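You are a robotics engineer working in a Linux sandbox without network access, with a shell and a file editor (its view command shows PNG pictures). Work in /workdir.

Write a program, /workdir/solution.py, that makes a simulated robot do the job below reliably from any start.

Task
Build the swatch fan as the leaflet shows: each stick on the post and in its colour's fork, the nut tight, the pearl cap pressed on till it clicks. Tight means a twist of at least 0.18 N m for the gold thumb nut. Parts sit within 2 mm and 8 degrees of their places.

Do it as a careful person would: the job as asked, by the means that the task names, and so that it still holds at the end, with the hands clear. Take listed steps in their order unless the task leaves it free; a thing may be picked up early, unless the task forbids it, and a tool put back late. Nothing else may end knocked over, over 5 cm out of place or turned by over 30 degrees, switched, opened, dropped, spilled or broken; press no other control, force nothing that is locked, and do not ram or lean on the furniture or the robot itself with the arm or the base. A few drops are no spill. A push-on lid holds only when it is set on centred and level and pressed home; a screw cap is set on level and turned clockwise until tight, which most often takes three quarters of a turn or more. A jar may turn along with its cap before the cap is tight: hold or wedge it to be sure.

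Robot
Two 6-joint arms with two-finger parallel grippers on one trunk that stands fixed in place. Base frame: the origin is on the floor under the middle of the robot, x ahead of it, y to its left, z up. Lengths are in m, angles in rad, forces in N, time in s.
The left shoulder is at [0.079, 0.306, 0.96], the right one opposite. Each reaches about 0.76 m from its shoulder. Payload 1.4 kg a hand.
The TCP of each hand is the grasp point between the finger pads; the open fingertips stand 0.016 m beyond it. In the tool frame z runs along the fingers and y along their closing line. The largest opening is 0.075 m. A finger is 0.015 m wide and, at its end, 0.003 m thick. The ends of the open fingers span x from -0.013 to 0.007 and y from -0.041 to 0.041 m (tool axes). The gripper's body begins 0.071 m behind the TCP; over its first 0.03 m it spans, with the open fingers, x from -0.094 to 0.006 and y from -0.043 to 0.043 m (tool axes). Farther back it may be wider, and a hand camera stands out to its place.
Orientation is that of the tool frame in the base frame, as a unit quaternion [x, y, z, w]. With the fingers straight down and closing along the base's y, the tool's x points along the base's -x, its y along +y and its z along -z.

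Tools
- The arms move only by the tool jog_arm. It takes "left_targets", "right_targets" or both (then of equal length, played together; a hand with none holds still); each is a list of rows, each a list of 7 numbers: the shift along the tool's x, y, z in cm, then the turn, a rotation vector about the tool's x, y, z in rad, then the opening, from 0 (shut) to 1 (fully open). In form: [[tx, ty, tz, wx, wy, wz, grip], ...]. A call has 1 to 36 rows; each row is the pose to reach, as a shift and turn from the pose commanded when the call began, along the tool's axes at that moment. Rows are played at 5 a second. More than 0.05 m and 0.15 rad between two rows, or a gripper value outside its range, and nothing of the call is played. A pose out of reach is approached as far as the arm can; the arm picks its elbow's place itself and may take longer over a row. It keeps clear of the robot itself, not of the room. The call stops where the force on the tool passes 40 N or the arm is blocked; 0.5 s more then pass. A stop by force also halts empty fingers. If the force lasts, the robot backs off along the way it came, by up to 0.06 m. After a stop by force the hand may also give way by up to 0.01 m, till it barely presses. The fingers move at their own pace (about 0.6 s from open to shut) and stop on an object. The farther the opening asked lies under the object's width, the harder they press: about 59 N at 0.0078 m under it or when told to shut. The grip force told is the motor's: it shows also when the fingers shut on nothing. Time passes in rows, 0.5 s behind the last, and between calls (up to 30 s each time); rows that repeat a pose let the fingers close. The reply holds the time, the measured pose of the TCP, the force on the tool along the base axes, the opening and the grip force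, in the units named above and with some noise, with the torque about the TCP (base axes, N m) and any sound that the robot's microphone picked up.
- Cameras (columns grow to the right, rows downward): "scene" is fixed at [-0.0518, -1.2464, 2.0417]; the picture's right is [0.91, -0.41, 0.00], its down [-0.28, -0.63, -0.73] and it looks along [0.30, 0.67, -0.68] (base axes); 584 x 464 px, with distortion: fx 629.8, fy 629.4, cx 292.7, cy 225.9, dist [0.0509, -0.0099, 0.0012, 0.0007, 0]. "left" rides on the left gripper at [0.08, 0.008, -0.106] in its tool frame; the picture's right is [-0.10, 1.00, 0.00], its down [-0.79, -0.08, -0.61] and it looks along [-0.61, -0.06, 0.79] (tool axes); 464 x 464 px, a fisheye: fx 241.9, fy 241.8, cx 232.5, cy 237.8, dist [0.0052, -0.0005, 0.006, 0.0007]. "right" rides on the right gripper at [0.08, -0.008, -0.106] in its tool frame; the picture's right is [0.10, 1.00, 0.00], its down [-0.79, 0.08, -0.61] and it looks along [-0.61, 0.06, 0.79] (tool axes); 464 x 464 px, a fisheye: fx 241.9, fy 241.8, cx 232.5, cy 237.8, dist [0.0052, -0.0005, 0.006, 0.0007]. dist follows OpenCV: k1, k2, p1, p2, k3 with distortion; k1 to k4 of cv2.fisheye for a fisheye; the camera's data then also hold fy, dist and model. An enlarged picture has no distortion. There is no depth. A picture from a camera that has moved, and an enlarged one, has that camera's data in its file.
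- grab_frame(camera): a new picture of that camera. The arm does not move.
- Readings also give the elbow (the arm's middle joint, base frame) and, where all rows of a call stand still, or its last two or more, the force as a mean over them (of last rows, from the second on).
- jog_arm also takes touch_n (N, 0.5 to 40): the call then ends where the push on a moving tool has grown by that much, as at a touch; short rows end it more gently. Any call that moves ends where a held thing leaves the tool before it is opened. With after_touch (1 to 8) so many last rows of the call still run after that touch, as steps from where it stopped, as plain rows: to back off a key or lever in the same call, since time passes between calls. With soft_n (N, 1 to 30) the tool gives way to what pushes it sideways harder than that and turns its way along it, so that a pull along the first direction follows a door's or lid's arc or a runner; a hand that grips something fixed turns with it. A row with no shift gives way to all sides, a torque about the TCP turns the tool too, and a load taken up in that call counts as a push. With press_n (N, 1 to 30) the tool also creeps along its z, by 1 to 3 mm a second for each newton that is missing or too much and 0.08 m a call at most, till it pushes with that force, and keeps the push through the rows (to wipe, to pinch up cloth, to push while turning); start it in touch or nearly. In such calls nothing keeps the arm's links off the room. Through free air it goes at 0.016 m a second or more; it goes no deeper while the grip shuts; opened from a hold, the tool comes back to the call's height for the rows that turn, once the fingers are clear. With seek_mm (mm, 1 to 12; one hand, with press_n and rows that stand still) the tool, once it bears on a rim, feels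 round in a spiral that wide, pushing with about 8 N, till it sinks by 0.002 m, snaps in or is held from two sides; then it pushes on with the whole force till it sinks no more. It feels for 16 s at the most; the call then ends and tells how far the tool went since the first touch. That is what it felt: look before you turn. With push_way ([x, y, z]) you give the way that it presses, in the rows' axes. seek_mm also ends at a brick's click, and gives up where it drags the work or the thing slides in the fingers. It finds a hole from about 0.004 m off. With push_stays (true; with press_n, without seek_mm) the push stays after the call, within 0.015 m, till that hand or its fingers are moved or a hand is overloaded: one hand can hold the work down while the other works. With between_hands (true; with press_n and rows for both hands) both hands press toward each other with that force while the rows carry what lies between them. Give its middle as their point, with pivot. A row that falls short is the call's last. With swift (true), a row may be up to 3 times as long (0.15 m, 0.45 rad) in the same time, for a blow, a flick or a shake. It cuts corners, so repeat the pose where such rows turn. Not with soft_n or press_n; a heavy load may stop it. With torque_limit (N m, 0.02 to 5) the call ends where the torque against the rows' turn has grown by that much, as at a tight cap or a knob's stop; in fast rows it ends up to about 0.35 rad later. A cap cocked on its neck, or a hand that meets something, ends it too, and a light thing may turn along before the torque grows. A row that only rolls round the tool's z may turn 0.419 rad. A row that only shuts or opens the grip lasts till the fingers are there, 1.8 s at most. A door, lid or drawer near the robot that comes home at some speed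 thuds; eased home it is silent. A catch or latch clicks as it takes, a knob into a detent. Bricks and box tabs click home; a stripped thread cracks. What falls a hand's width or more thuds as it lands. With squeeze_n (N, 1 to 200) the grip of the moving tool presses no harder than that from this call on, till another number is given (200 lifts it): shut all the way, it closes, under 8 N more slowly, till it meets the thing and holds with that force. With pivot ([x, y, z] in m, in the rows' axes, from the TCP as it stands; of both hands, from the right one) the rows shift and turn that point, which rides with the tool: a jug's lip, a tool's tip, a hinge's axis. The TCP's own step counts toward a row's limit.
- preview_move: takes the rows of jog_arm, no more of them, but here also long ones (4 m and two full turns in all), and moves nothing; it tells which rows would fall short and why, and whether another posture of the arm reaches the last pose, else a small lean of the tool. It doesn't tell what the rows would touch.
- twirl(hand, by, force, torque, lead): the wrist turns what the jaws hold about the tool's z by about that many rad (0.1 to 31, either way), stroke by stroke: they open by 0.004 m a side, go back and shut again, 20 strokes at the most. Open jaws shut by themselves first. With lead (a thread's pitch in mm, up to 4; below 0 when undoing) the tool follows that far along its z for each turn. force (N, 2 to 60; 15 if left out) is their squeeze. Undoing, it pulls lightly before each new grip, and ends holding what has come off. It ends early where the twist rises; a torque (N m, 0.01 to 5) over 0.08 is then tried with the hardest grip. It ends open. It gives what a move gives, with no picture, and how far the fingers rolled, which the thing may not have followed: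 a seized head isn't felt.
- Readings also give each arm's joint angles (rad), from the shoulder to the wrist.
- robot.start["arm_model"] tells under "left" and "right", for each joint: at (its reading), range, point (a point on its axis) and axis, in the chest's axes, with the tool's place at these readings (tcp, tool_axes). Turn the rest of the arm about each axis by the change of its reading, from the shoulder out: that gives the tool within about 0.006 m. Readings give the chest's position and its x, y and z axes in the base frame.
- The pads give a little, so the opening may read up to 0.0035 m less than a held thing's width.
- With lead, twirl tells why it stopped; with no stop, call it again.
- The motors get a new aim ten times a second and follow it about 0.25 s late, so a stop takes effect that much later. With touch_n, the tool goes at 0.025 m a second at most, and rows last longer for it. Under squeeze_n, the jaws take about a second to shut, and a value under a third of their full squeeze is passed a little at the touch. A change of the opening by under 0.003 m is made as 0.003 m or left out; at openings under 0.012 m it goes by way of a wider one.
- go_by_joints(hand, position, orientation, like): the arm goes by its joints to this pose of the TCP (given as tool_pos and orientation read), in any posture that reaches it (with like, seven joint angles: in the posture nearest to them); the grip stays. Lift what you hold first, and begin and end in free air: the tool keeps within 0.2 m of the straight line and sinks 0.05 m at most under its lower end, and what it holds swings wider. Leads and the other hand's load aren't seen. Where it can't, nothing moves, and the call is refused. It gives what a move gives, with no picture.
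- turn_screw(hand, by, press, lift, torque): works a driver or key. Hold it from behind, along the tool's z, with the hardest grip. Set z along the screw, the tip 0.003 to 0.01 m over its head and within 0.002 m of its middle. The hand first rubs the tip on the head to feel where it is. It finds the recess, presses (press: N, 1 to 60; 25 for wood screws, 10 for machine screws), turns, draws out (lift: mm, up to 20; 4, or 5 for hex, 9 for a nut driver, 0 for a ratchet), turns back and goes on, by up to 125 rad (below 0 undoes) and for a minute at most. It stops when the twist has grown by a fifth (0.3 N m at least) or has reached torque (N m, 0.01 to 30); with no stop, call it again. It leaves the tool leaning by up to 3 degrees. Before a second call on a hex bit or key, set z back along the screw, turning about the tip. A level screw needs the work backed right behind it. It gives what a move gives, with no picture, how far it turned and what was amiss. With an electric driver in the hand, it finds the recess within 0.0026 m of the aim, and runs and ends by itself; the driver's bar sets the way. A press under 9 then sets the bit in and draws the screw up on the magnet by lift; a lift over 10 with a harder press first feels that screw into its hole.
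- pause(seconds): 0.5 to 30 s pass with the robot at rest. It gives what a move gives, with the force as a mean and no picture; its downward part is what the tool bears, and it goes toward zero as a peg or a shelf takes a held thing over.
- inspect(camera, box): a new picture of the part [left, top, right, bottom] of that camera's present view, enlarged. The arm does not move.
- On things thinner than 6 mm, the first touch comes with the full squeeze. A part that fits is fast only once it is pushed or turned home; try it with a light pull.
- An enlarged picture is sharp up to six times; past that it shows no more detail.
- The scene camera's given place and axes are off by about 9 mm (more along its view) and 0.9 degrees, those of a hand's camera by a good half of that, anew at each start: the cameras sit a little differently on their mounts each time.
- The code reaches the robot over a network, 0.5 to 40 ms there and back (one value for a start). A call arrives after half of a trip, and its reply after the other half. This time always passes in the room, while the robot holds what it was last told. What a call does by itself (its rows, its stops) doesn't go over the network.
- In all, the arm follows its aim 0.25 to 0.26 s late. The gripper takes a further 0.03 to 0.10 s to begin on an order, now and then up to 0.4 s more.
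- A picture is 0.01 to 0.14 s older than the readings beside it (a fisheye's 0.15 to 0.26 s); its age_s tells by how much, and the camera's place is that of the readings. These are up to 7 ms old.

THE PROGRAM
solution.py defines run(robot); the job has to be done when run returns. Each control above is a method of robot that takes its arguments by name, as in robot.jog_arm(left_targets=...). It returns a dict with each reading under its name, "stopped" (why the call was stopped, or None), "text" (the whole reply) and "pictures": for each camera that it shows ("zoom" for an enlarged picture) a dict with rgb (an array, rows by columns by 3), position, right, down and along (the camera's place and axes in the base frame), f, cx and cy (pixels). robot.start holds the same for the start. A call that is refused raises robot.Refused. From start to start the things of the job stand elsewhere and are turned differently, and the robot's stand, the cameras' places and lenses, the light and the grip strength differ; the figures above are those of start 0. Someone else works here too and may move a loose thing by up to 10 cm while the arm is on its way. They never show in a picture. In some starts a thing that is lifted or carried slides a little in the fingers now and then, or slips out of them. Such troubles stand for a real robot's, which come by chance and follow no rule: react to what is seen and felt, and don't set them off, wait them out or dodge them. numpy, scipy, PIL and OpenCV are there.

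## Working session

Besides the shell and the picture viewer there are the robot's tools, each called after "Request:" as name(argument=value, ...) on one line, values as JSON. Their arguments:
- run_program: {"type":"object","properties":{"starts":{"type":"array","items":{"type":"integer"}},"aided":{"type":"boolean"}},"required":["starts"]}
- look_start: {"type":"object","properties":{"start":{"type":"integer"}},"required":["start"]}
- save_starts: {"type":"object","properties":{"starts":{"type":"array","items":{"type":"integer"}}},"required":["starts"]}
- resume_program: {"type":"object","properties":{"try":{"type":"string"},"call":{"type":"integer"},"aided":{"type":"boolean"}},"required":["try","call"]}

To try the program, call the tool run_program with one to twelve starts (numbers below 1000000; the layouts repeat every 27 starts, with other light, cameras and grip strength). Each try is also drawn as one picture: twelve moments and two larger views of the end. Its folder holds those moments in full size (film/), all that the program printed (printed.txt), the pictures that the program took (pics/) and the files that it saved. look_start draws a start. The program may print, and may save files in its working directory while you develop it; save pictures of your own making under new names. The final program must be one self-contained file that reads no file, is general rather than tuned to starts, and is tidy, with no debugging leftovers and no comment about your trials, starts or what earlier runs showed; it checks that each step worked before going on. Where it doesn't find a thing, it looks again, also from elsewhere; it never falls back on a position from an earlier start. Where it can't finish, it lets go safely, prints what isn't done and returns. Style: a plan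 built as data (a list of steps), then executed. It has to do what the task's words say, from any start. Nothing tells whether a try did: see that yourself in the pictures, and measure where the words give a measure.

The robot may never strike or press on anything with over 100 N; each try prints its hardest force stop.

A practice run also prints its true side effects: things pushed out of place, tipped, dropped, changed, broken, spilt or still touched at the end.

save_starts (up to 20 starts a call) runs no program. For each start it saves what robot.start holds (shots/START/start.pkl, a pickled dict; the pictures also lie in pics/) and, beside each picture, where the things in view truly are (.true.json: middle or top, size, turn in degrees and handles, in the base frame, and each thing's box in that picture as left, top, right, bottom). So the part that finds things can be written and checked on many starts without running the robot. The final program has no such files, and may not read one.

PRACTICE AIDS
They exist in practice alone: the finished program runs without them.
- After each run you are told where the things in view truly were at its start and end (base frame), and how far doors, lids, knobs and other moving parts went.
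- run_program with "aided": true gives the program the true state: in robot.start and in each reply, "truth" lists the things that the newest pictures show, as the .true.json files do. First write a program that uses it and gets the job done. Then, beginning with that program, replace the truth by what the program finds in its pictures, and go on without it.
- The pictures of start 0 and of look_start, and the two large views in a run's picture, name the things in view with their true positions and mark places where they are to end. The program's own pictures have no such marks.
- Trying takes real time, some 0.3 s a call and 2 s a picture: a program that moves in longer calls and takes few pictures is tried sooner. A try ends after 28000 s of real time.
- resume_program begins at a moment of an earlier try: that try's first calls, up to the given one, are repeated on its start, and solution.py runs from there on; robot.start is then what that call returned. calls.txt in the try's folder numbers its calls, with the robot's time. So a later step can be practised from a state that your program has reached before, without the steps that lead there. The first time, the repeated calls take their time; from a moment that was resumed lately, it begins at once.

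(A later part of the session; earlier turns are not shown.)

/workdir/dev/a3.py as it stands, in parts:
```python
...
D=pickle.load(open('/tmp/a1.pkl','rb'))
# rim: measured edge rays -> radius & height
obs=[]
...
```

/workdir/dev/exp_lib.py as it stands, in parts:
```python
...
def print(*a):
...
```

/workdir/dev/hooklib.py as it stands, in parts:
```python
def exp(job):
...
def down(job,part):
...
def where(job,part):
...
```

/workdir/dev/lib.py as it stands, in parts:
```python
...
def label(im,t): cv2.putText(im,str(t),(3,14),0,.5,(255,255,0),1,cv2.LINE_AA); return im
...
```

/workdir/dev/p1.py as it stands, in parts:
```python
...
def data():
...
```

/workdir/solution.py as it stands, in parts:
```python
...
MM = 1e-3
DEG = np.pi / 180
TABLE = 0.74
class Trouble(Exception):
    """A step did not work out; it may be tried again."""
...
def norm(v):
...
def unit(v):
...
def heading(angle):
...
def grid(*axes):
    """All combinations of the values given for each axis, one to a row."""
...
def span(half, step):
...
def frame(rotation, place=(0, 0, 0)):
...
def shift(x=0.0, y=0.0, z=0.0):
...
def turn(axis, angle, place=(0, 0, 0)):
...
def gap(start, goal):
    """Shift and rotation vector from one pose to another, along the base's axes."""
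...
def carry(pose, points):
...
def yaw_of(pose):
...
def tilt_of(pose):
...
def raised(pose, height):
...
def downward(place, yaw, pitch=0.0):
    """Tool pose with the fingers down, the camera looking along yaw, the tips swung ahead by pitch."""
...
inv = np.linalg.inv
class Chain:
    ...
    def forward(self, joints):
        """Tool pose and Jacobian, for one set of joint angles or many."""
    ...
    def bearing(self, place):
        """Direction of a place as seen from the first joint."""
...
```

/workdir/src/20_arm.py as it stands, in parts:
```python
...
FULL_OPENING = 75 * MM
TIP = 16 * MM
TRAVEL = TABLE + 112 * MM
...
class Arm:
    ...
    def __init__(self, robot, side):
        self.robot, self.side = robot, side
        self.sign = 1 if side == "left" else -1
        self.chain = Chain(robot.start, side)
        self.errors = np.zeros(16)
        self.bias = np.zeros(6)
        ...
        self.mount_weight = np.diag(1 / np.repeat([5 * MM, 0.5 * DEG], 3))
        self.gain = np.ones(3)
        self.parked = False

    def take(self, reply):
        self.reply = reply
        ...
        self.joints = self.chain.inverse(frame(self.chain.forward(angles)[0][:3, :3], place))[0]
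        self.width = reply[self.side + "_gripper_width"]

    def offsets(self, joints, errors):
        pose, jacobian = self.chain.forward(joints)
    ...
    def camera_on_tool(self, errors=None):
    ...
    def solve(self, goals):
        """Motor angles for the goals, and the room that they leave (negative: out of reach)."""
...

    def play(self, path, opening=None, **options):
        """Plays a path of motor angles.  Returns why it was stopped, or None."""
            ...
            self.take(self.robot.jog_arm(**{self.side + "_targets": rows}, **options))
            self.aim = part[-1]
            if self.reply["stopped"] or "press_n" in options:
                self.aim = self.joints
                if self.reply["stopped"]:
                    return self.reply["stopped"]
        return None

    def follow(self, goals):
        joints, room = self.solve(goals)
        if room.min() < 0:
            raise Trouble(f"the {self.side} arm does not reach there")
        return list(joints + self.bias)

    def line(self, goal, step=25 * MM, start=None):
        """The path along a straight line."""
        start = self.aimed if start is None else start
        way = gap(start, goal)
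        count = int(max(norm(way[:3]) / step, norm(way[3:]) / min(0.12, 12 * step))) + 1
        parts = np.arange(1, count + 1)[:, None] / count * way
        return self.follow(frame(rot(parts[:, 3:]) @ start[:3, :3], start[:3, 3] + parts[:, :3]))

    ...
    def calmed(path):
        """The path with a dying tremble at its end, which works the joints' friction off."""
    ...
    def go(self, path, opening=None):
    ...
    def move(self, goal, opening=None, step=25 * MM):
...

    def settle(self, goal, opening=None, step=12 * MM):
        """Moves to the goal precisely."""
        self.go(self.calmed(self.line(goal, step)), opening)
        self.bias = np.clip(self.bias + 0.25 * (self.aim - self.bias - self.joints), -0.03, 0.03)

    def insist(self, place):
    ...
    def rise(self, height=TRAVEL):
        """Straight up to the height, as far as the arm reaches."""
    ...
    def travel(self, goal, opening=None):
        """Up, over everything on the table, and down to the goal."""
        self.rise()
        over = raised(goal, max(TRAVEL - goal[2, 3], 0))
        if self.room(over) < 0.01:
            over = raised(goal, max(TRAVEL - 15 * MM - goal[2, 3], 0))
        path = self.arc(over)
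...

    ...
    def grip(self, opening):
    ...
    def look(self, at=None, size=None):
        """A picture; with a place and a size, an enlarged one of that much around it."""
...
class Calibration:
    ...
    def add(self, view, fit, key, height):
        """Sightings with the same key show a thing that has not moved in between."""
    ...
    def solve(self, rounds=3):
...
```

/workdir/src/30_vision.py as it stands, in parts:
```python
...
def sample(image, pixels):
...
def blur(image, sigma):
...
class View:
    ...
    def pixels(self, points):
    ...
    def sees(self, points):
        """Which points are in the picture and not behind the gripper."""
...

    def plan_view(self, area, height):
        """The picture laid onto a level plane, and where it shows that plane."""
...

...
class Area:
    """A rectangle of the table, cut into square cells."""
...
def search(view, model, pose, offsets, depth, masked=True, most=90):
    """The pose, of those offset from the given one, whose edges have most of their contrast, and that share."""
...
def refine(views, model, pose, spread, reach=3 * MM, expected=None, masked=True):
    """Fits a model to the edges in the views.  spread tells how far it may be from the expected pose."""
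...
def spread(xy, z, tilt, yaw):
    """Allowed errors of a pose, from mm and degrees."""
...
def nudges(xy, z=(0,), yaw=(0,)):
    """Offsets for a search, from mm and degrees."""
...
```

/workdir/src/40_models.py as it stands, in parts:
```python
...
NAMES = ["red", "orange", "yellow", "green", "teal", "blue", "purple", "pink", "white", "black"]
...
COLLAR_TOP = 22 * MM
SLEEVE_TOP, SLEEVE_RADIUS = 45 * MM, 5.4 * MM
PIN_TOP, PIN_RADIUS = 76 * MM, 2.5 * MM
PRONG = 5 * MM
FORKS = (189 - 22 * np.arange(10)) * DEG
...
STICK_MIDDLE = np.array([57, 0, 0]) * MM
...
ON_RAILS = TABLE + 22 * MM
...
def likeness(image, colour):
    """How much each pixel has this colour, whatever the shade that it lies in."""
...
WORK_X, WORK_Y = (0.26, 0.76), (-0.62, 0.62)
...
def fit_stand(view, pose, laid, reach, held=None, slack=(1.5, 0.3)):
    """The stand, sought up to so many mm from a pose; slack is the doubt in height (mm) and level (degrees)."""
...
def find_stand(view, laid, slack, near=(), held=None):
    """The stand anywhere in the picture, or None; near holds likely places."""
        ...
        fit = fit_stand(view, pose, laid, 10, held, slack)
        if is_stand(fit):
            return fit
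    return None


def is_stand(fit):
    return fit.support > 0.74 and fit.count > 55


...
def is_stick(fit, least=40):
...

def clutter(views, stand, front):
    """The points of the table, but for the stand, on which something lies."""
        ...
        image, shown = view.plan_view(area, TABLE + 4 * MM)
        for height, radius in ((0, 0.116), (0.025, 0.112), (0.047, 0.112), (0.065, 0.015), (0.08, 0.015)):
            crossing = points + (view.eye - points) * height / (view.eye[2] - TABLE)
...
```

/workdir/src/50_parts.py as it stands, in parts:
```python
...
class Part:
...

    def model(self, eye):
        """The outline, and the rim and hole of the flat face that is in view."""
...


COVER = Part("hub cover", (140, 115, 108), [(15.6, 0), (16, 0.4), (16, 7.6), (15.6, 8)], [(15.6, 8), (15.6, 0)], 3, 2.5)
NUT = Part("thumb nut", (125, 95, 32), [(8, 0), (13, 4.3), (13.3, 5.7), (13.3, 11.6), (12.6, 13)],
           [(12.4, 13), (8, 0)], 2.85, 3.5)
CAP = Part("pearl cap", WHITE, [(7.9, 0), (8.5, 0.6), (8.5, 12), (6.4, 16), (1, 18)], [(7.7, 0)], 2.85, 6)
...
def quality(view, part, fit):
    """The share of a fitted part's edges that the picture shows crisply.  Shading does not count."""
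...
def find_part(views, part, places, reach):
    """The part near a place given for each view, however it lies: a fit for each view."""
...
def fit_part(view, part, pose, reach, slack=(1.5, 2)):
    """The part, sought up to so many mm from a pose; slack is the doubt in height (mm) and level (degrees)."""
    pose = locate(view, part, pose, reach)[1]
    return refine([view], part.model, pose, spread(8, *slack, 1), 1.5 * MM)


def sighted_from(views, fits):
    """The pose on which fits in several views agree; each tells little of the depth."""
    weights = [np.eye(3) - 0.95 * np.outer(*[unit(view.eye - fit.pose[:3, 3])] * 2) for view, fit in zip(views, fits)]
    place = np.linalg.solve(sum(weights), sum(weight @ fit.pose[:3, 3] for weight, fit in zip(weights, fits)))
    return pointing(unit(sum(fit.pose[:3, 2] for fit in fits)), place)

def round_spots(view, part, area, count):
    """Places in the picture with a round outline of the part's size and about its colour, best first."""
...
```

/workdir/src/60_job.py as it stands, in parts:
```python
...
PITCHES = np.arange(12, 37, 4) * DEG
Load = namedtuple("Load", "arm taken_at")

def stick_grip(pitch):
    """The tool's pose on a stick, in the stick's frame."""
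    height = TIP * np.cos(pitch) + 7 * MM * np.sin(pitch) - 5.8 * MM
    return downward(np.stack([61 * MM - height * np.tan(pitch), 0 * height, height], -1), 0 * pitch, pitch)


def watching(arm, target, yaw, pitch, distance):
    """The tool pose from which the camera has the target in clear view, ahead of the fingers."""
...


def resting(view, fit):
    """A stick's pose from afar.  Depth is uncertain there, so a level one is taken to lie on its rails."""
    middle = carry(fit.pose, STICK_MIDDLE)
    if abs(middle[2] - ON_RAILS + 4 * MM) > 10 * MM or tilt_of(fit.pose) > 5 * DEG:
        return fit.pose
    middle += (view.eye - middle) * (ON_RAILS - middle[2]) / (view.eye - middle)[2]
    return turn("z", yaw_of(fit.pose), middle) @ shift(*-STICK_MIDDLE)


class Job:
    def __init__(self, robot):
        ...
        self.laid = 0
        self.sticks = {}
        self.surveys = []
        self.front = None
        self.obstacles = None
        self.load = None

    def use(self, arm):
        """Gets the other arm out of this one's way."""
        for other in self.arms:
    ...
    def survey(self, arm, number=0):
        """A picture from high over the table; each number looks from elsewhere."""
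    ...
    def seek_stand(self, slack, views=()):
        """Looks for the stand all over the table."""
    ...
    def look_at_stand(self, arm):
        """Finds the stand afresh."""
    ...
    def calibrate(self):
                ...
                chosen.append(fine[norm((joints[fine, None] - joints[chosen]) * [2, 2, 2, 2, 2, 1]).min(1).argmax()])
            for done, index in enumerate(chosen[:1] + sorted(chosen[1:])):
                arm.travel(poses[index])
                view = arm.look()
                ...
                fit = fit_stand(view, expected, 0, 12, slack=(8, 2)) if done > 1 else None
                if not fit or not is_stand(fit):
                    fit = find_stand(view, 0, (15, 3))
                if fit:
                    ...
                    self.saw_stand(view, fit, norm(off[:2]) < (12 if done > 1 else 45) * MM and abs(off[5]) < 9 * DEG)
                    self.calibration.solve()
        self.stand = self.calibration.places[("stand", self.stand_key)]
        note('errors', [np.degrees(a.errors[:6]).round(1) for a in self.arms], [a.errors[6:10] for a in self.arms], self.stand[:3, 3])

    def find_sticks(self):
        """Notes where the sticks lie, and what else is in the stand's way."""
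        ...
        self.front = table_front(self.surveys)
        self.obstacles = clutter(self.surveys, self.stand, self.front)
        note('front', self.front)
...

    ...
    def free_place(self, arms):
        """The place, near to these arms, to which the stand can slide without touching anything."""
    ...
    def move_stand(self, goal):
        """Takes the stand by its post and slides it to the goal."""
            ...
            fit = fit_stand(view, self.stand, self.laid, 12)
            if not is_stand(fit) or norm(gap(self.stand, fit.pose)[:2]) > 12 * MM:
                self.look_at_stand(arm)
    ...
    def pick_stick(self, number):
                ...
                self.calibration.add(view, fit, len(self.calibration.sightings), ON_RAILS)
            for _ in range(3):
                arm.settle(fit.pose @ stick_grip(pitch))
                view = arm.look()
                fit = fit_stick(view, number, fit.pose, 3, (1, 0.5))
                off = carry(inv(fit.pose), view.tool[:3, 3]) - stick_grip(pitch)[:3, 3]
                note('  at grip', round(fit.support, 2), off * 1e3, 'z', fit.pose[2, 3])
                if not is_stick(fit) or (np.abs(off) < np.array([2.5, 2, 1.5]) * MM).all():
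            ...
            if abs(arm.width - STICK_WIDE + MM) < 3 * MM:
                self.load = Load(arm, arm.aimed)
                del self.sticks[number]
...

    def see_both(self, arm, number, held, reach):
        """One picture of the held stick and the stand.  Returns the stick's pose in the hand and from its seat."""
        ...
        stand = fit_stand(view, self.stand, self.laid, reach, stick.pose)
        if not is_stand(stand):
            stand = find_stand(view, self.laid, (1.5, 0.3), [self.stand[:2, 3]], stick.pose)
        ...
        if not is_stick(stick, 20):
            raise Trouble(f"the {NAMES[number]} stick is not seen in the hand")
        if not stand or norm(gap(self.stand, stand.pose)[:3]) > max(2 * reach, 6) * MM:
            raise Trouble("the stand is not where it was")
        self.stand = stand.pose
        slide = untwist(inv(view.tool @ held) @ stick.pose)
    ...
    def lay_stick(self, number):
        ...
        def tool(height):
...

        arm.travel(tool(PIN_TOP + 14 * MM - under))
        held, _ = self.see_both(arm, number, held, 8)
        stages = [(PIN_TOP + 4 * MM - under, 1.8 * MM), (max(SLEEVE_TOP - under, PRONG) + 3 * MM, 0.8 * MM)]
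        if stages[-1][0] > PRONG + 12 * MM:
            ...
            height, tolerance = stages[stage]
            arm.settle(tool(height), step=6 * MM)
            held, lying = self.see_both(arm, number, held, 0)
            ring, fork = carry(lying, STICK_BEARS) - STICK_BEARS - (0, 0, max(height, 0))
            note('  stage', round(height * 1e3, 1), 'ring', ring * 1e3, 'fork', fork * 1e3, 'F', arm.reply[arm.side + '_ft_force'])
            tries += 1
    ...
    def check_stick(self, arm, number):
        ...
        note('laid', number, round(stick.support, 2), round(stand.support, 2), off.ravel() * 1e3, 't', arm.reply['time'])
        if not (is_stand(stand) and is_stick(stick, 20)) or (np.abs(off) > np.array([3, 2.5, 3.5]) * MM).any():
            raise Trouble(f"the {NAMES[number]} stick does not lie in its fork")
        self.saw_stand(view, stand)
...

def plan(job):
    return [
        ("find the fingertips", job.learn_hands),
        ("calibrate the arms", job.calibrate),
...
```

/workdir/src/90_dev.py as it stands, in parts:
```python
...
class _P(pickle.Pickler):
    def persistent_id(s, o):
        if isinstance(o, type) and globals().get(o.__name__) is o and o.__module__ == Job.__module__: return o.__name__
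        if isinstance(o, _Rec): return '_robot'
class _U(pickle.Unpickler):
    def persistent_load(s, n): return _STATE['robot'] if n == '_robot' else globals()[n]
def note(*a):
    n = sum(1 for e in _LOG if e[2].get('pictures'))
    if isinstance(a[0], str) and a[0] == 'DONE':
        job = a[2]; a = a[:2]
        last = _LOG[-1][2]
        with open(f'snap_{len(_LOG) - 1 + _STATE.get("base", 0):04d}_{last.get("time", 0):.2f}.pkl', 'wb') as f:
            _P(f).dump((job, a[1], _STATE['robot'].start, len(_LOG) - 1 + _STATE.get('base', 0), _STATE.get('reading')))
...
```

```bash
cd /workdir; python3 - <<'E'
from tools.ed import sub
sub('20_arm.py',[
('''        self.parked = False

    def take''','''        self.parked = self.adrift = False

    def take'''),
('''            self.aim = part[-1]
            if self.reply["stopped"] or "press_n" in options:
                self.aim = self.joints
                if self.reply["stopped"]:
                    return self.reply["stopped"]
        return None
''','''            self.aim = part[-1]
            self.heard += self.reply["text"]
            stopped = self.reply["stopped"]
            if stopped:
                self.anchor()
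                return stopped
        return None

    def anchor(self):
        """Rows count from the last command, which a stop leaves unknown; this commands the present pose."""
        self.aim = self.joints
        pose = self.chain.forward(self.aim)[0]
        try:
            self.take(self.robot.go_by_joints(
                hand=self.side, position=pose[:3, 3].tolist(), like=list(self.reply[self.side + "_joint angles"]),
                orientation=Rotation.from_matrix(pose[:3, :3]).as_quat().tolist()))
            self.adrift = False
        except self.robot.Refused:
            self.adrift = True
'''),
('''        self.gain = np.ones(3)
''','''        self.gain = np.ones(3)
        self.heard = ""
'''),
('''    def settle(self, goal, opening=None, step=12 * MM):
        """Moves to the goal precisely."""
        self.go(self.calmed(self.line(goal, step)), opening)
        self.bias = np.clip(self.bias + 0.25 * (self.aim - self.bias - self.joints), -0.03, 0.03)
''','''    def ease(self, goal, opening=None, step=4 * MM):
        """Moves toward the goal, trembling at the end; what is in the way is pressed lightly."""
        self.go(self.calmed(self.line(goal, step)), opening)

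    def settle(self, goal, opening=None, step=12 * MM):
        """Moves to a goal in free air precisely, and learns from what it misses by."""
        self.ease(goal, opening, step)
        missed = np.clip(self.aim - self.bias - self.joints, -0.01, 0.01)
        self.bias = np.clip(self.bias + 0.25 * missed, -0.03, 0.03)
'''),
('''        self.rise()
        over =''','''        self.rise()
        if self.adrift:
            self.anchor()
        over ='''),
('''    def play(self, path''','''    def yaws(self, place):
        """The widest run of yaws with which the upright hand reaches a place and the air over it."""
        yaws = self.chain.bearing(place) + span(112, 4) * DEG
        poses = downward(place, yaws)
        runs = ndimage.label((self.room(poses) > 0.04) & (self.room(raised(poses, 35 * MM)) > 0.02))[0]
        return yaws[runs == 1 + np.bincount(runs, minlength=2)[1:].argmax()]

    def play(self, path'''),
])
sub('30_vision.py',[('''    def plan_view(self''','''    def at_height(self, point, height):
        """The point at that height on the line of sight through the given one."""
        return point + (self.eye - point) * (height - point[2]) / (self.eye - point)[2]

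    def plan_view(self''')])
sub('40_models.py',[
('if is_stand(fit):','if is_stand(fit, laid):'),
('''def is_stand(fit):
    return fit.support > 0.74 and fit.count > 55''','''def is_stand(fit, laid):
    return fit.support > 0.74 - 0.008 * laid and fit.count > 55'''),
('SLEEVE_TOP, SLEEVE_RADIUS = 45 * MM','SLEEVE_TOP, SLEEVE_RADIUS = 44 * MM'),
('def clutter(views, stand, front):','def clutter(views, stand, front, laid):'),
('''        for height, radius in ((0, 0.116), (0.025, 0.112), (0.047, 0.112), (0.065, 0.015), (0.08, 0.015)):''',
'''        wide = 0.13 if laid else 0.112
        for height, radius in ((0, 0.116), (0.025, wide), (0.047, wide), (0.065, 0.015), (0.08, 0.015)):'''),
])
s=open('/workdir/src/50_parts.py').read()
s=s.replace('''    return refine([view], part.model, pose, spread(8, *slack, 1), 1.5 * MM)
''','''    return refine([view], part.model, pose, spread(8, *slack, 1), 1.5 * MM)


def is_part(view, part, fit, least=0.55):
    points = carry(fit.pose, 0.6 * part.hull[::7])
    colours = sample(blur(view.image, 2), view.pixels(points))
    return quality(view, part, fit) > least and (part is COVER or np.mean(likeness(colours, part.colour)) > 0.25)
''')
s+='''

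def footing(views, part, pose, yaws):
    """For each yaw of the hand, from 0 to 1: how uneven or high it is where the fingers would come down."""
    low = carry(pose, part.hull)[:, 2].min()
    spots = grid(span(10, 1) * MM, np.multiply.outer([-1, 1], part.radius + np.arange(2, 11) * MM).ravel(), [0])
    points = carry(turn("z", yaws, (*pose[:2, 3], low + 3 * MM)), spots)
    costs, seen = 0, 0
    for view in views:
        scale = MM * view.lens.focal[0] / norm(view.eye - pose[:3, 3])
        light = np.log(view.image + 12)
        fine = blur(light, 0.35 * scale)
        slope = np.hypot(*(norm(cv2.Sobel(fine - blur(light, 1.2 * scale), -1, *order)) for order in ((1, 0), (0, 1))))
        cost = cv2.dilate(np.clip(slope * scale / 8 / 0.06 - 0.5, 0, 1).astype(np.float32), np.ones((7, 7)))
        if low < TABLE + 4 * MM:
            cost = np.maximum(cost, np.clip(fine[..., 0] - fine[..., 2] - 0.2, 0, 0.2) / 0.2)
        own = np.zeros(cost.shape, np.float32)
        cv2.fillConvexPoly(own, cv2.convexHull(view.pixels(carry(pose, 1.12 * part.hull)).astype(np.int32)), 1)
        shown = view.sees(points) & (sample(own, view.pixels(points)) < 0.5)
        costs, seen = costs + shown * sample(cost, view.pixels(points)), seen + shown
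    return costs.sum(1) / np.maximum(seen.sum(1), 1)
'''
open('/workdir/src/50_parts.py','w').write(s)

sub('60_job.py',[
('5.8 * MM','5.2 * MM'),
(('def resting(','class Job'),'''def resting(view, fit):
    """A stick's pose from afar.  Depth is uncertain there, so a level one is taken to lie on its rails."""
    middle = carry(fit.pose, STICK_MIDDLE)
    if abs(middle[2] - ON_RAILS + 4 * MM) > 10 * MM or tilt_of(fit.pose) > 5 * DEG:
        return fit.pose
    return turn("z", yaw_of(fit.pose), view.at_height(middle, ON_RAILS)) @ shift(*-STICK_MIDDLE)


'''),
('''        self.sticks = {}
''','''        self.sticks = {}
        self.parts = {}
'''),
('''            for done, index in enumerate(chosen[:1] + sorted(chosen[1:])):
                arm.travel(poses[index])''','''            done = 0
            for index in chosen[:1] + sorted(chosen[1:]):
                arm.travel(poses[index])'''),
('not is_stand(fit):\n                    fit = find_stand(view, 0','not is_stand(fit, 0):\n                    fit = find_stand(view, 0'),
('''                    self.calibration.solve()
        self.stand =''','''                    self.calibration.solve()
                    done += 1
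            if done < 3:
                raise Trouble(f"the {arm.side} camera does not show the stand")
        self.stand ='''),
('clutter(self.surveys, self.stand, self.front)','clutter(self.surveys, self.stand, self.front, 0)'),
('if not is_stand(fit) or norm(gap','if not is_stand(fit, self.laid) or norm(gap'),
('if not is_stand(stand):','if not is_stand(stand, self.laid):'),
('''        if not stand or norm(gap(self.stand, stand.pose)[:3]) > max(2 * reach, 6) * MM:
            raise Trouble("the stand is not where it was")
''','''        if not stand or (not reach and norm(gap(self.stand, stand.pose)[:3]) > 8 * MM):
            raise Trouble("the stand is not where it was")
'''),
('''        arm.travel(tool(PIN_TOP + 14 * MM - under))
        held, _ = self.see_both(arm, number, held, 8)
''','''        for _ in range(3):
            arm.travel(tool(PIN_TOP + 14 * MM - under))
            held, lying = self.see_both(arm, number, held, 8)
            if norm(lying[:2, 3]) < 15 * MM:
                break
'''),
('''            arm.settle(tool(height), step=6 * MM)
''','''            (arm.settle if height > 0 else arm.ease)(tool(height), step=6 * MM)
'''),
('''        if not (is_stand(stand) and is_stick(stick, 20)) or (np.abs(off) > np.array([3, 2.5, 3.5]) * MM).any():
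''','''        if not is_stand(stand, self.laid) or stick.support < 0.4:
            raise Trouble(f"the {NAMES[number]} stick is not seen on the stand")
        if (np.abs(off) > np.array([3, 2.5, 3.5]) * MM).any():
            self.sticks[number] = stick.pose
'''),
(('\n\ndef plan(job)',None),''),
])
E
cat > src/70_hub.py <<'E'

    # ------------------------------------------------------------ cover, nut and cap: finding and fetching

    def take_stock(self):
        """Notes what lies on the table now that the sticks are gone."""
        views = [self.survey(self.use(arm), number) for arm, number in zip(self.arms[:1] + 3 * self.arms[1:], (0, 1, 3, 0))]
        self.seek_stand((2, 0.5), views[1:])
        self.obstacles = clutter(views, self.stand, self.front, self.laid)

    def seek_part(self, part):
        """Looks for a part all over the table."""
        area = Area((self.front, WORK_X[1]), WORK_Y, 2 * MM)
        for number, side in ((0, 1), (3, 1), (2, 1), (1, 1), (4, 1), (0, 0), (1, 0), (3, 0), (4, 0), (2, 0)):
            arm = self.use(self.arms[side])
            view = self.survey(arm, number)
            for place, score in round_spots(view, part, area, 5):
                if score > 0.3:
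                    zoom = arm.look(place, 80 * MM)
                    fit, = find_part([zoom], part, [place], 5)
                    note('  spot', part.name, place * 1e3, score, quality(zoom, part, fit), is_part(zoom, part, fit))
                    if is_part(zoom, part, fit):
                        self.parts[part] = zoom.at_height(fit.pose[:3, 3], (place[2] + fit.pose[2, 3]) / 2)
                        return
        raise Trouble(f"the {part.name} is nowhere to be seen")

    def measure(self, part):
        """How a part lies, from two close views.  Returns its pose and the views."""
        for _ in range(3):
            if part not in self.parts:
                self.seek_part(part)
            place = self.parts.pop(part)
            arm = self.use(min(self.arms, key=lambda arm: norm(place[:2] - arm.chain.points[0, :2])))
            tries = grid(span(75, 15), [10, 20, 30, 40], [0.2, 0.24, 0.29, 0.35])
            poses = watching(arm, place, arm.chain.bearing(place) + tries[:, 0] * DEG, tries[:, 1] * DEG, tries[:, 2])
            fine = (arm.room(poses) > 0.08) & (poses[:, 2, 3] > TRAVEL)
            if not fine.any():
                raise Trouble(f"the {part.name} is out of reach")
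            poses, cost = poses[fine], 3 * tries[fine, 2] + np.abs(tries[fine, 1] - 25) / 100
            sights = unit((poses @ arm.mount)[:, :3, 3] - place)
            merits = np.minimum(norm(sights[:, None] - sights), 0.85) - cost[:, None] - cost
            views = []
            for index in np.unravel_index(merits.argmax(), merits.shape):
                arm.travel(poses[index], FULL_OPENING)
                views.append(arm.look(place, 90 * MM))
            fits = find_part(views, part, [place, place], 10)
            pose = sighted_from(views, fits)
            note('  measured', part.name, pose[:3, 3] * 1e3, 'tilt', [round(tilt_of(f.pose) / DEG) for f in fits], [round(quality(v, part, f), 2) for v, f in zip(views, fits)])
            if any(is_part(view, part, fit) for view, fit in zip(views, fits)):
                self.parts[part] = pose[:3, 3]
                if min(quality(view, part, fit) for view, fit in zip(views, fits)) > 0.35:
                    return pose, views
        raise Trouble(f"it cannot be made out how the {part.name} lies")

    def headroom(self, poses):
        """How far the gripper's body and the camera stay above what is on the table."""
        points = carry(poses, HAND)
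        things = cKDTree(np.vstack([self.obstacles, [[9, 9]]])).query(points[..., :2])[0]
        post = norm(points[..., :2] - self.stand[:2, 3])
        ground = np.select([post < 25 * MM, post < 135 * MM, things < 12 * MM], [PIN_TOP, 46 * MM, 21 * MM], 0)
        return (points[..., 2] - TABLE - ground).min(-1)

    def best_grip(self, part, pose, views, failed):
        """The arm and the tool's pose with which to take a part, so that it can be stood up if need be."""
        axis = pose[:3, 2]
        yaws = span(175, 7) * DEG
        if tilt_of(pose) < UPRIGHT:
            axis = np.array([0, 0, 1.0])
        elif norm(axis[:2]) > 0.2:
            yaws = np.arctan2(axis[1], axis[0]) + np.add.outer([0, np.pi], span(10, 10) * DEG).ravel()
        cost = 3 * footing(views, part, pose, yaws) + sum(np.exp(-(np.sin(yaws - yaw) / 0.4) ** 2) for yaw in failed)
        tries = grid(np.arange(len(yaws)), TILTS)
        yaw, pitch, cost = yaws[tries[:, 0].astype(int)], tries[:, 1], cost[tries[:, 0].astype(int)]
        grips = part_grip(part, pose, yaw, pitch)
        tilts = np.arccos(np.clip((axis @ grips[:, :3, :3]) @ downward((0, 0, 0), 0, TILTS)[:, 2, :3].T, -1, 1))
        cost += (tilts / 0.8 + (TILTS / 2) ** 2).min(1) + (pitch / 2) ** 2 + 0.4 * (np.abs(pitch) > DEG)
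        cost += 30 * np.maximum(12 * MM - self.headroom(grips), 0)
        options = []
        for arm in self.arms:
            room = np.minimum(arm.room(grips), arm.room(raised(grips, 55 * MM)) + 0.03)
            costs = np.where((room > 0.04) & (self.headroom(grips) > -3 * MM), cost - np.minimum(room, 0.25), np.inf)
            options.append((costs.min() + 0.2 * (arm.side == "left"), arm, costs.argmin()))
        least, arm, best = min(options, key=lambda option: option[0])
        note('  grip', arm.side, 'yaw', round(yaw[best] / DEG), 'pitch', round(pitch[best] / DEG), 'cost', least, 'footing', footing(views, part, pose, yaw[best:best + 1]), 'headroom', self.headroom(grips[best]))
        if not np.isfinite(least):
            raise Trouble(f"the {part.name} is out of reach")
        return arm, yaw[best], pitch[best]

    def take_part(self, arm, part, pose, yaw, pitch):
        """Grips and lifts the part.  Returns its pose in the hand, or None."""
        opening = 2 * part.radius + 9 * MM
        self.use(arm).travel(raised(part_grip(part, pose, yaw, pitch), 30 * MM), opening)
        for done in range(4):
            view = arm.look(pose[:3, 3], 65 * MM)
            fit = fit_part(view, part, pose, 4 if done else 7, (1.5, 4))
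            if not is_part(view, part, fit, 0.45):
                note('  not seen', quality(view, part, fit))
                return None
            pose = frame(pose[:3, :3], view.at_height(fit.pose[:3, 3], pose[2, 3]))
            off = gap(view.tool, part_grip(part, pose, yaw, pitch))[:3]
            note('  at part', quality(view, part, fit), off * 1e3, 'depth', (fit.pose[2, 3] - pose[2, 3]) * 1e3)
            if norm(off) < 1.6 * MM or done == 3:
                break
            (arm.settle if off[2] < -10 * MM or off[2] > -2 * MM else arm.ease)(part_grip(part, pose, yaw, pitch))
        if norm(off) > 3 * MM:
            return None
        arm.grip(0)
        note('  width', arm.width)
        if not part.fills(arm.width):
            arm.grip(opening)
            return None
        self.load = Load(arm, arm.aimed, opening)
        del self.parts[part]
        held = inv(view.tool) @ pose
        held[1, 3] = 0
        arm.move(raised(arm.aimed, 25 * MM), step=8 * MM)
        return held

    def see_held(self, arm, part, held):
        """The part's pose in the hand, which may have changed."""
        if not part.fills(arm.width):
            raise Trouble(f"the {part.name} slipped out of the fingers")
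        view = arm.look(carry(arm.pose, held[:3, 3]), 60 * MM)
        fit = fit_part(view, part, view.tool @ held, 4, (1.5, 5))
        if not is_part(view, part, fit, 0.7):
            other, = find_part([view], part, [carry(view.tool, held[:3, 3])], 7)
            fit = max(fit, other, key=partial(merit, view, part))
        seen = inv(view.tool) @ fit.pose
        note('    held', quality(view, part, fit), seen[:3, 3] * 1e3, seen[:3, 2], 'was', held[:3, 3] * 1e3)
        if not is_part(view, part, fit, 0.45):
            raise Trouble(f"the {part.name} is not seen in the hand")
        sight = unit(seen[:3, 3] - arm.camera_on_tool()[:3, 3])
        slide = seen[:3, 3] - held[:3, 3]
        across = slide - sight * (slide @ sight)
        turned = norm(seen[:3, 2] - held[:3, 2]) > 4.5 * DEG
        return frame((seen if turned else held)[:3, :3], held[:3, 3] + (across if norm(across) < 1.5 * MM else slide))

    def stand_up(self, arm, part, held):
        """Sets the held part down on the bare table, as upright as the hand can turn it."""
        places = grid(np.arange(self.front + 0.04, 0.5, 0.01), arm.sign * np.arange(0.04, 0.43, 0.01))
        free = cKDTree(np.vstack([self.obstacles, [[9, 9]]])).query(places)[0]
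        free = np.min([free, norm(places - self.stand[:2, 3]) - 0.14, places[:, 0] - self.front], 0)
        away = norm(places - arm.chain.points[0, :2])
        places = places[np.argsort(np.abs(away - 0.36) - 6 * np.minimum(free, 0.055))[:12]]
        tries = grid(np.arange(len(places)), span(60, 20) * DEG, TILTS)
        places, pitch = places[tries[:, 0].astype(int)], tries[:, 2]
        poses = downward((0, 0, 0), arm.chain.bearing(places) + tries[:, 1], pitch)
        poses[:, :2, 3] = places - (poses @ held)[:, :2, 3]
        poses[:, 2, 3] = TABLE - carry(poses, np.vstack([carry(held, part.hull[::5]), FINGERTIP]))[..., 2].min(1)
        tilts = np.arccos(np.clip((poses @ held)[:, 2, 2], -1, 1))
        room = np.minimum(arm.room(poses), arm.room(raised(poses, 55 * MM)) + 0.03)
        cost = tilts / 0.8 + (pitch / 2) ** 2 + 0.1 * np.abs(tries[:, 1]) + 0.005 * tries[:, 0] - np.minimum(room, 0.2)
        cost += 30 * np.maximum(12 * MM - self.headroom(poses), 0) + 100 * (room < 0.04)
        best = poses[cost.argmin()]
        note('  stand up at', best[:3, 3] * 1e3, 'pitch', round(pitch[cost.argmin()] / DEG), 'tilt', tilts[cost.argmin()] / DEG, 'cost', cost.min(), 'headroom', self.headroom(best))
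        self.load = self.load._replace(place=best)
        self.parts[part] = (best @ held)[:3, 3]
        self.put_back()

    def fetch(self, part):
        """Gets the part into a hand, both upright.  Returns the arm and the part's pose in the hand."""
        failed = []
        for _ in range(9):
            pose, views = self.measure(part)
            if part is COVER and pose[2, 2] < 0:
                pose = pose @ turn("x", np.pi)
            if tilt_of(pose) < UPRIGHT:
                pose = shift(*pose[:3, 3])
            arm, yaw, pitch = self.best_grip(part, pose, views, failed)
            ready = tilt_of(pose) < UPRIGHT and abs(pitch) < DEG
            if ready and self.bring_post(arm):
                continue
            held = self.take_part(arm, part, pose, yaw, pitch)
            if held is None:
                failed.append(yaw)
                arm.rise()
                continue
            held = self.see_held(arm, part, held)
            if ready and held[2, 2] < -np.cos(UPRIGHT):
                return arm, held
            self.stand_up(arm, part, held)
            failed = []
        raise Trouble(f"the {part.name} could not be picked up")

    # ------------------------------------------------------------ cover, nut and cap: fitting

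    def post(self, height):
        return np.r_[self.stand[:2, 3], self.stand[2, 3] + height]

    def bring_post(self, arm):
        """Slides the stand nearer if this arm's upright hand has little play over the post.  Tells if it did."""
        if len(arm.yaws(self.post(PIN_TOP))) > 15:
            return False
        place = self.free_place([arm])
        if norm(place - self.stand[:2, 3]) > 12 * MM:
            self.move_stand(turn("z", yaw_of(self.stand), (*place, TABLE)))
            return True
        if len(arm.yaws(self.post(PIN_TOP))) < 2:
            raise Trouble("the post is out of reach")
        return False

    def see_stand(self, arm, reach=5):
        """Finds the stand in this arm's view.  Returns how far it is from where it was."""
        view = arm.look()
        fit = fit_stand(view, self.stand, self.laid, reach)
        if not is_stand(fit, self.laid):
            fit = find_stand(view, self.laid, (1.5, 0.3), [self.stand[:2, 3]])
        if not fit:
            raise Trouble("the stand is not where it was")
        moved, self.stand = norm(gap(self.stand, fit.pose)[:2]), fit.pose
        note('    stand', round(fit.support, 2), self.stand[:3, 3] * 1e3, yaw_of(self.stand) / DEG)
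        return moved

    def height_on_post(self, arm, part):
        """The height of the part's foot over the table if it is on the post, else None."""
        yaws = arm.yaws(self.post(PIN_TOP))
        yaw = yaws[len(yaws) // 2] if len(yaws) else arm.chain.bearing(self.post(0))
        for _ in range(2):
            self.use(arm).travel(watching(arm, self.post(60 * MM), yaw, 25 * DEG, 0.19), FULL_OPENING)
            if self.see_stand(arm, 8) < 15 * MM:
                break
        view = arm.look(self.post(65 * MM), 75 * MM)
        pose = shift(*self.post(60 * MM + part.height / 2))
        pose = search(view, part.model, pose, nudges(span(1, 1), span(19, 0.5)), 0.6 * MM)[0]
        fit = refine([view], part.model, pose, spread(1, 2, 1, 1), 1.2 * MM)
        toward = unit((view.eye - pose[:3, 3])[:2])
        beyond = (fit.pose[:2, 3] - self.stand[:2, 3]) @ toward / ((view.eye - fit.pose[:3, 3])[:2] @ toward)
        height = (fit.pose[:3, 3] - beyond * (view.eye - fit.pose[:3, 3]))[2] - self.stand[2, 3] - part.height / 2
        note('  on post', part.name, quality(view, part, fit), 'height', height * 1e3, (fit.pose[:3, 3] - self.post(part.height / 2)) * 1e3, tilt_of(fit.pose) / DEG)
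        return height if is_part(view, part, fit, 0.5) else None

    def over_post(self, held, yaw, height, part, aside=(0, 0, 0)):
        """The tool's pose that holds the part upright over the post, its foot at that height."""
        lean = np.arctan2(held[0, 2], -held[2, 2])
        return downward(self.post(height + part.height / 2) + aside, yaw, lean) @ shift(*-held[:3, 3])

    def foot(self, arm, part, held):
        return carry(arm.pose, held[:3, 3])[2] - part.height / 2 - self.stand[2, 3]

    def thread_on(self, part):
        """Fetches the part and feels it onto the pin.  Returns the arm, the part's pose in the hand and the yaw."""
        arm, held = self.fetch(part)
        for _ in range(3):
            yaws = arm.yaws(self.post(PIN_TOP))
            if not len(yaws):
                raise Trouble("the post is out of reach")
            yaw = yaws[len(yaws) * 3 // 4] if part is NUT else yaws[len(yaws) // 2]
            arm.travel(self.over_post(held, yaw, PIN_TOP + 16 * MM, part))
            held = self.see_held(arm, part, held)
            if self.see_stand(arm, 8) < 15 * MM:
                break
        beside = 4.5 * MM * heading(yaw + np.pi / 2)
        for count in range(16):
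            aside = beside if count % 4 == 0 else 0.6 * MM * (count > 1) * heading(2.4 * count)
            arm.settle(self.over_post(held, yaw, PIN_TOP + 6 * MM, part, aside), step=6 * MM)
            if self.see_stand(arm, 0) > 5 * MM:
                raise Trouble("the stand is not where it was")
            held = self.see_held(arm, part, held)
            if held[2, 2] > -np.cos(12 * DEG):
                raise Trouble(f"the {part.name} has turned in the fingers")
            goal = self.over_post(held, yaw, PIN_TOP - 8 * MM, part, aside)
            arm.ease(goal)
            over = self.foot(arm, part, held) - PIN_TOP
            note('  try', count, (carry(arm.pose, held[:3, 3]) - self.post(PIN_TOP + part.height / 2)) * 1e3, arm.reply[arm.side + '_ft_force'])
            if count % 4 == 0:
                sight = unit(held[:3, 3] - arm.camera_on_tool()[:3, 3])
                held = shift(*sight / sight[2] * np.clip(over, -4 * MM, 4 * MM)) @ held
                continue
            if over > -2 * MM:
                steps = np.arange(1, 25)
                ways = 4 * MM * np.sin(np.pi * steps / 24)[:, None] * heading(steps * np.pi / 4 + count)
                arm.go(arm.follow(frame(goal[:3, :3], goal[:3, 3] + ways)))
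                note('  circled', (carry(arm.pose, held[:3, 3]) - self.post(PIN_TOP + part.height / 2)) * 1e3)
            if self.foot(arm, part, held) < PIN_TOP - 2 * MM:
                self.load = None
                return arm, held, yaw
        raise Trouble(f"the {part.name} does not go onto the pin")

    def release(self, arm, opening):
        """Takes all push off what is held, and opens the fingers."""
        arm.go(arm.line(arm.pose, 8 * MM) if norm(gap(arm.pose, arm.aimed)[:3]) > 4 * MM else [arm.aim])
        arm.grip(opening)

    def fit_cover(self, again):
        arm = self.arms[1]
        if not again or self.height_on_post(arm, COVER) is None:
            arm, held, yaw = self.thread_on(COVER)
            arm.ease(self.over_post(held, yaw, SLEEVE_TOP, COVER))
            self.release(arm, 45 * MM)
        height = self.height_on_post(arm, COVER)
        if height is None or abs(height - SLEEVE_TOP) > 3 * MM:
            raise Trouble("the hub cover does not lie on the sticks")

    def start_nut(self, again):
        """Lowers the nut to the thread and turns it in under a light push."""
        arm = self.arms[1]
        if not again or self.height_on_post(arm, NUT) is None:
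            arm, held, yaw = self.thread_on(NUT)
            arm.ease(self.over_post(held, yaw, THREAD_TOP - 7 * MM, NUT))
            note('  nut at', self.foot(arm, NUT, held) * 1e3)
            yaws = np.r_[np.arange(yaw, arm.yaws(self.post(PIN_TOP))[0], -0.12), arm.yaws(self.post(PIN_TOP))[0]]
            arm.play(arm.follow(self.over_post(held, yaws, THREAD_TOP - 7 * MM, NUT)), torque_limit=0.15)
            self.release(arm, 42 * MM)
        height = self.height_on_post(arm, NUT)
        if height is None or height > THREAD_TOP + 3 * MM:
            raise Trouble("the thumb nut is not on its thread")

    def tighten_nut(self):
        """Runs the nut down stroke by stroke, until it takes the twist that is asked for."""
        arm = max(self.arms[::-1], key=lambda arm: len(arm.yaws(self.post(PIN_TOP))))
        self.bring_post(arm)
        if self.height_on_post(arm, NUT) is None:
            raise Trouble("the thumb nut is not seen on the post")
        yaws = arm.yaws(self.post(PIN_TOP))
        if len(yaws) < 6:
            raise Trouble("the hand has no room to turn the nut")
        height = THREAD_TOP + 2.5 * MM + TIP
        arm.travel(downward(self.post(height + 30 * MM), yaws[-1]), 42 * MM)
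        if self.see_stand(arm) > 6 * MM:
            raise Trouble("the stand is not where it was")
        arm.settle(downward(self.post(height), yaws[-1]))
        stroke = np.linspace(yaws[-1], yaws[0], int((yaws[-1] - yaws[0]) / 0.125) + 2)
        for count in range(int(70 / (yaws[-1] - yaws[0]))):
            arm.grip(0)
            if not NUT.fills(arm.width):
                raise Trouble("the fingers missed the thumb nut")
            push = 6 * MM if count < 2 else MM
            stopped = arm.play(arm.follow(downward(self.post(height - push), stroke)), torque_limit=0.12)
            note('  stroke', count, stopped, (arm.pose[:3, 3] - self.post(height)) * 1e3, arm.twist, arm.reply['time'])
            tight = (stopped or arm.twist > 0.12) and self.wring(arm, height, yaws[0])
            self.release(arm, 42 * MM)
            if tight:
                break
            back = stroke[stroke > yaws[-1] - (yaws[-1] - yaw_of(arm.aimed) - np.pi) % (2 * np.pi)][::-1]
            if arm.play(arm.calmed(arm.follow(downward(self.post(height), np.r_[back[2::2], yaws[-1]]))), swift=True):
                raise Trouble("the hand was stopped at the nut")
        else:
            raise Trouble("the thumb nut does not come tight")
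        height = self.height_on_post(arm, NUT)
        if height is None or height > SLEEVE_TOP + COVER.height + 2.5 * MM:
            raise Trouble("the thumb nut has not come down on the cover")

    def wring(self, arm, height, last):
        """Turns the gripped nut on in small steps, bearing down so that the stand stays.  Tells if it got tight."""
        yaw = last + (yaw_of(arm.pose) + np.pi - last + 0.3) % (2 * np.pi) - 0.3
        slack = 0
        while yaw > last and slack < 8:
            yaw -= 0.05 if arm.twist < 0.6 * TIGHT else 0.025
            arm.move(downward(self.post(height - 12 * MM), yaw), step=6 * MM)
            note('    wring', yaw / DEG, gap(arm.aimed, arm.pose)[5] / DEG, arm.twist, arm.reply[arm.side + '_ft_force'], (arm.pose[:3, 3] - self.post(height)) * 1e3)
            if arm.twist > TIGHT:
                return True
            slack += arm.twist < 0.1
        return False

    def fit_cap(self, again):
        arm = self.arms[1]
        height = self.height_on_post(arm, CAP) if again else None
        if height is None:
            arm, held, yaw = self.thread_on(CAP)
        else:
            yaws = arm.yaws(self.post(PIN_TOP))
            yaw, held = yaws[len(yaws) // 2], turn("y", np.pi, (0, 0, TIP - CAP.bite + MM))
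            arm.travel(self.over_post(held, yaw, height + 25 * MM, CAP), 30 * MM)
            arm.settle(self.over_post(held, yaw, height, CAP))
            arm.grip(0)
        arm.heard = ""
        for depth in np.arange(12, 100, 6) * MM:
            arm.move(self.over_post(held, yaw, PIN_TOP - depth, CAP), step=3 * MM)
            force = arm.reply[arm.side + "_ft_force"][2]
            note('  press', depth * 1e3, (carry(arm.pose, held[:3, 3]) - self.post(CAP.height / 2)) * 1e3, arm.reply[arm.side + '_ft_force'], arm.pose[:2, 2] / DEG)
            if "click" in arm.heard or force > 34:
                break
        self.release(arm, 30 * MM)
        height = self.height_on_post(arm, CAP)
        if "click" not in arm.heard or height is None:
            raise Trouble("the pearl cap has not clicked home")

    # ------------------------------------------------------------ when something goes wrong

    def put_back(self):
        """Lays down what a hand holds."""
        arm, place, opening = self.load
        if arm.width > 4 * MM:
            arm.travel(raised(place, 20 * MM))
            arm.ease(place)
        self.load = None
        arm.grip(opening)
        arm.move(raised(arm.aimed, 20 * MM), step=8 * MM)

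    def let_go(self):
        """Leaves both hands empty and up in the air."""
        if self.load:
            try:
                self.put_back()
            except (Trouble, self.robot.Refused):
                self.load = None
        for arm in self.arms:
            if not arm.parked:
                if not arm.opening:
                    self.release(arm, arm.width + 12 * MM)
                arm.rise()
E
cat > src/80_plan.py <<'E'


# ---------------------------------------------------------------- the plan

def plan(job):
    """The steps: a name, what to call, and its arguments."""
    return [
        ("find the fingertips", job.learn_hands),
        ("calibrate the arms", job.calibrate),
        ("find the sticks", job.find_sticks),
        ("bring the stand within reach", job.face_stand, range(5)),
        *[(f"lay the {NAMES[number]} stick", job.lay_stick, number) for number in range(5)],
        ("turn the stand", job.face_stand, range(5, 10)),
        *[(f"lay the {NAMES[number]} stick", job.lay_stick, number) for number in range(5, 10)],
        ("look over the table", job.take_stock),
        ("put on the hub cover", job.fit_cover),
        ("put on the thumb nut", job.start_nut),
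        ("tighten the thumb nut", job.tighten_nut),
        ("press on the pearl cap", job.fit_cap),
    ]


def attempt(job, step, arguments, tries=4):
    """Does a step, and does it again if it fails.  Returns the last trouble, or None."""
    for count in range(tries):
        job.again = count > 0
        try:
            if job.again:
                job.let_go()
                if job.front is not None:
                    job.look_at_stand(job.arms[count % 2])
            step(*arguments)
            return None
        except (Trouble, job.robot.Refused) as trouble:
            last = trouble
            note('TROUBLE', trouble)
    return last


def run(robot):
    job = Job(robot)
    steps = plan(job)
    for index, (name, step, *arguments) in enumerate(steps):
        trouble = attempt(job, step, arguments)
        if trouble:
            print(f"Stopped because {trouble}. Not done: {'; '.join(left[0] for left in steps[index:])}.")
            break
        note('DONE', name, job)
    for last_step in (job.let_go, *(arm.park for arm in job.arms)):
        try:
            last_step()
        except (Trouble, robot.Refused) as trouble:
            print(f"The hands may not be clear: {trouble}.")
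E
python3 - <<'E'
from tools.ed import sub
sub('70_hub.py',[('def fit_cover(self, again)','def fit_cover(self)'),('def start_nut(self, again)','def start_nut(self)'),('def fit_cap(self, again)','def fit_cap(self)'),('if not again or','if not self.again or'),('if again else','if self.again else')])
sub('60_job.py',[('Load = namedtuple("Load", "arm taken_at")','''TILTS = np.arange(-30, 46, 5) * DEG
UPRIGHT = 7 * DEG
TIGHT = 0.3
Load = namedtuple("Load", "arm place opening")'''),
('self.load = Load(arm, arm.aimed)','self.load = Load(arm, arm.aimed, 32 * MM)'),
('        self.load = None\n\n    def use','        self.load = None\n        self.again = False\n\n    def use'),
('def watching(','''def part_grip(part, pose, yaw, pitch):
    """The tool's pose on a turned part, the fingertips just clear of what it lies on."""
    grips = downward((0, 0, 0), yaw, pitch)
    aside = np.where(np.abs(pitch) > DEG, 2 * MM, 0)
    clear = pose[2, 3] - carry(pose, part.hull)[:, 2].min() - 1.5 * MM
    bite = np.minimum(part.bite, (clear - 5 * MM * np.abs(np.sin(pitch))) / np.cos(pitch))
    middle = np.stack([aside, 0 * aside, TIP - bite], -1)
    grips[..., :3, 3] = pose[:3, 3] - np.einsum("...ij,...j->...i", grips[..., :3, :3], middle)
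    return grips


def watching('''),
])
sub('20_arm.py',[('SHAKE =','''FINGERTIP = np.array([(-3, 0, 16), (7, 0, 16)]) * MM
HAND = np.vstack([grid([-94, -45, 6], [-43, 0, 43], [-71, -101]), grid([45, 80, 98], [-22, 22], [-88, -124])]) * MM
SHAKE ='''),
('''        self.width = reply[self.side + "_gripper_width"]
''','''        self.width = reply[self.side + "_gripper_width"]
        self.twist = reply[self.side + "_wrist_torque"][2]
''')])
sub('40_models.py',[('PRONG = 5','THREAD_TOP = 57 * MM\nPRONG = 5')])
sub('50_parts.py',[('    def model(self, eye):','''    def fills(self, width):
        """Whether fingers that are so far apart hold this part."""
        return -4 * MM < width - 2 * self.radius < 1.5 * MM

    def model(self, eye):''')])
s=open('/workdir/src/90_dev.py').read()
s=s.replace("""            if isinstance(o, _Rec)""","""XX""")
s=s.replace("""        if isinstance(o, _Rec): return '_robot'""","""        if isinstance(o, _Rec): return '_robot'
        if isinstance(o, Part): return next(k for k in ('COVER', 'NUT', 'CAP') if globals()[k] is o)""")
s=s.replace("if isinstance(a[0], str) and a[0] == 'DONE':","if isinstance(a[0], str) and a[0] == 'TROUBLE': print(*a)\n    if isinstance(a[0], str) and a[0] == 'DONE':")
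s=s.replace("""{len(_LOG) - 1 + _STATE.get("base", 0):04d}_{last.get("time", 0):.2f}.pkl""","""{len(_LOG) - 1 + _STATE.get("base", 0):04d}.pkl""")
open('/workdir/src/90_dev.py','w').write(s)
E
tools/build.sh; python3 -m pyflakes solution.py 2>/dev/null | head; rm -f dev/hook.py; echo /workdir/runs/014_start6/snap_0336_0.00.pkl > dev/resume.txt
cat > dev/p6.py <<'E'
from p1 import *
D=data(); poses=pickle.load(open('p1.pkl','rb')); yaws=np.arange(0,180,15)*DEG
for i in range(0,len(D),2):
    s,nm,_,part,tr=D[i]; o=[]
    for k in (i,i+1):
        v=D[k][2]; P=poses[k]
        o.append(footing([v],part,P,yaws))
    print(s,nm,np.round(o[0],2),'\n    ',np.round(o[1],2),round(carry(P,part.hull)[:,2].min(),3))
E
cd dev; python3 p6.py
```

```text
2103 solution.pyTraceback (most recent call last):
  File "/workdir/dev/p6.py", line 1, in <module>
    from p1 import *
  File "/workdir/dev/p1.py", line 1, in <module>
    from lib import *
  File "/workdir/dev/lib.py", line 2, in <module>
    for f in sorted(glob.glob('/workdir/src/[1-8]*.py')): exec(compile(open(f).read(),f,'exec'))
                                                               ~~~~~~~^^^^^^^^^^^^^^^^^^^^^^^^^
  File "/workdir/src/70_hub.py", line 4
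    def take_stock(self):
IndentationError: unexpected indent
```

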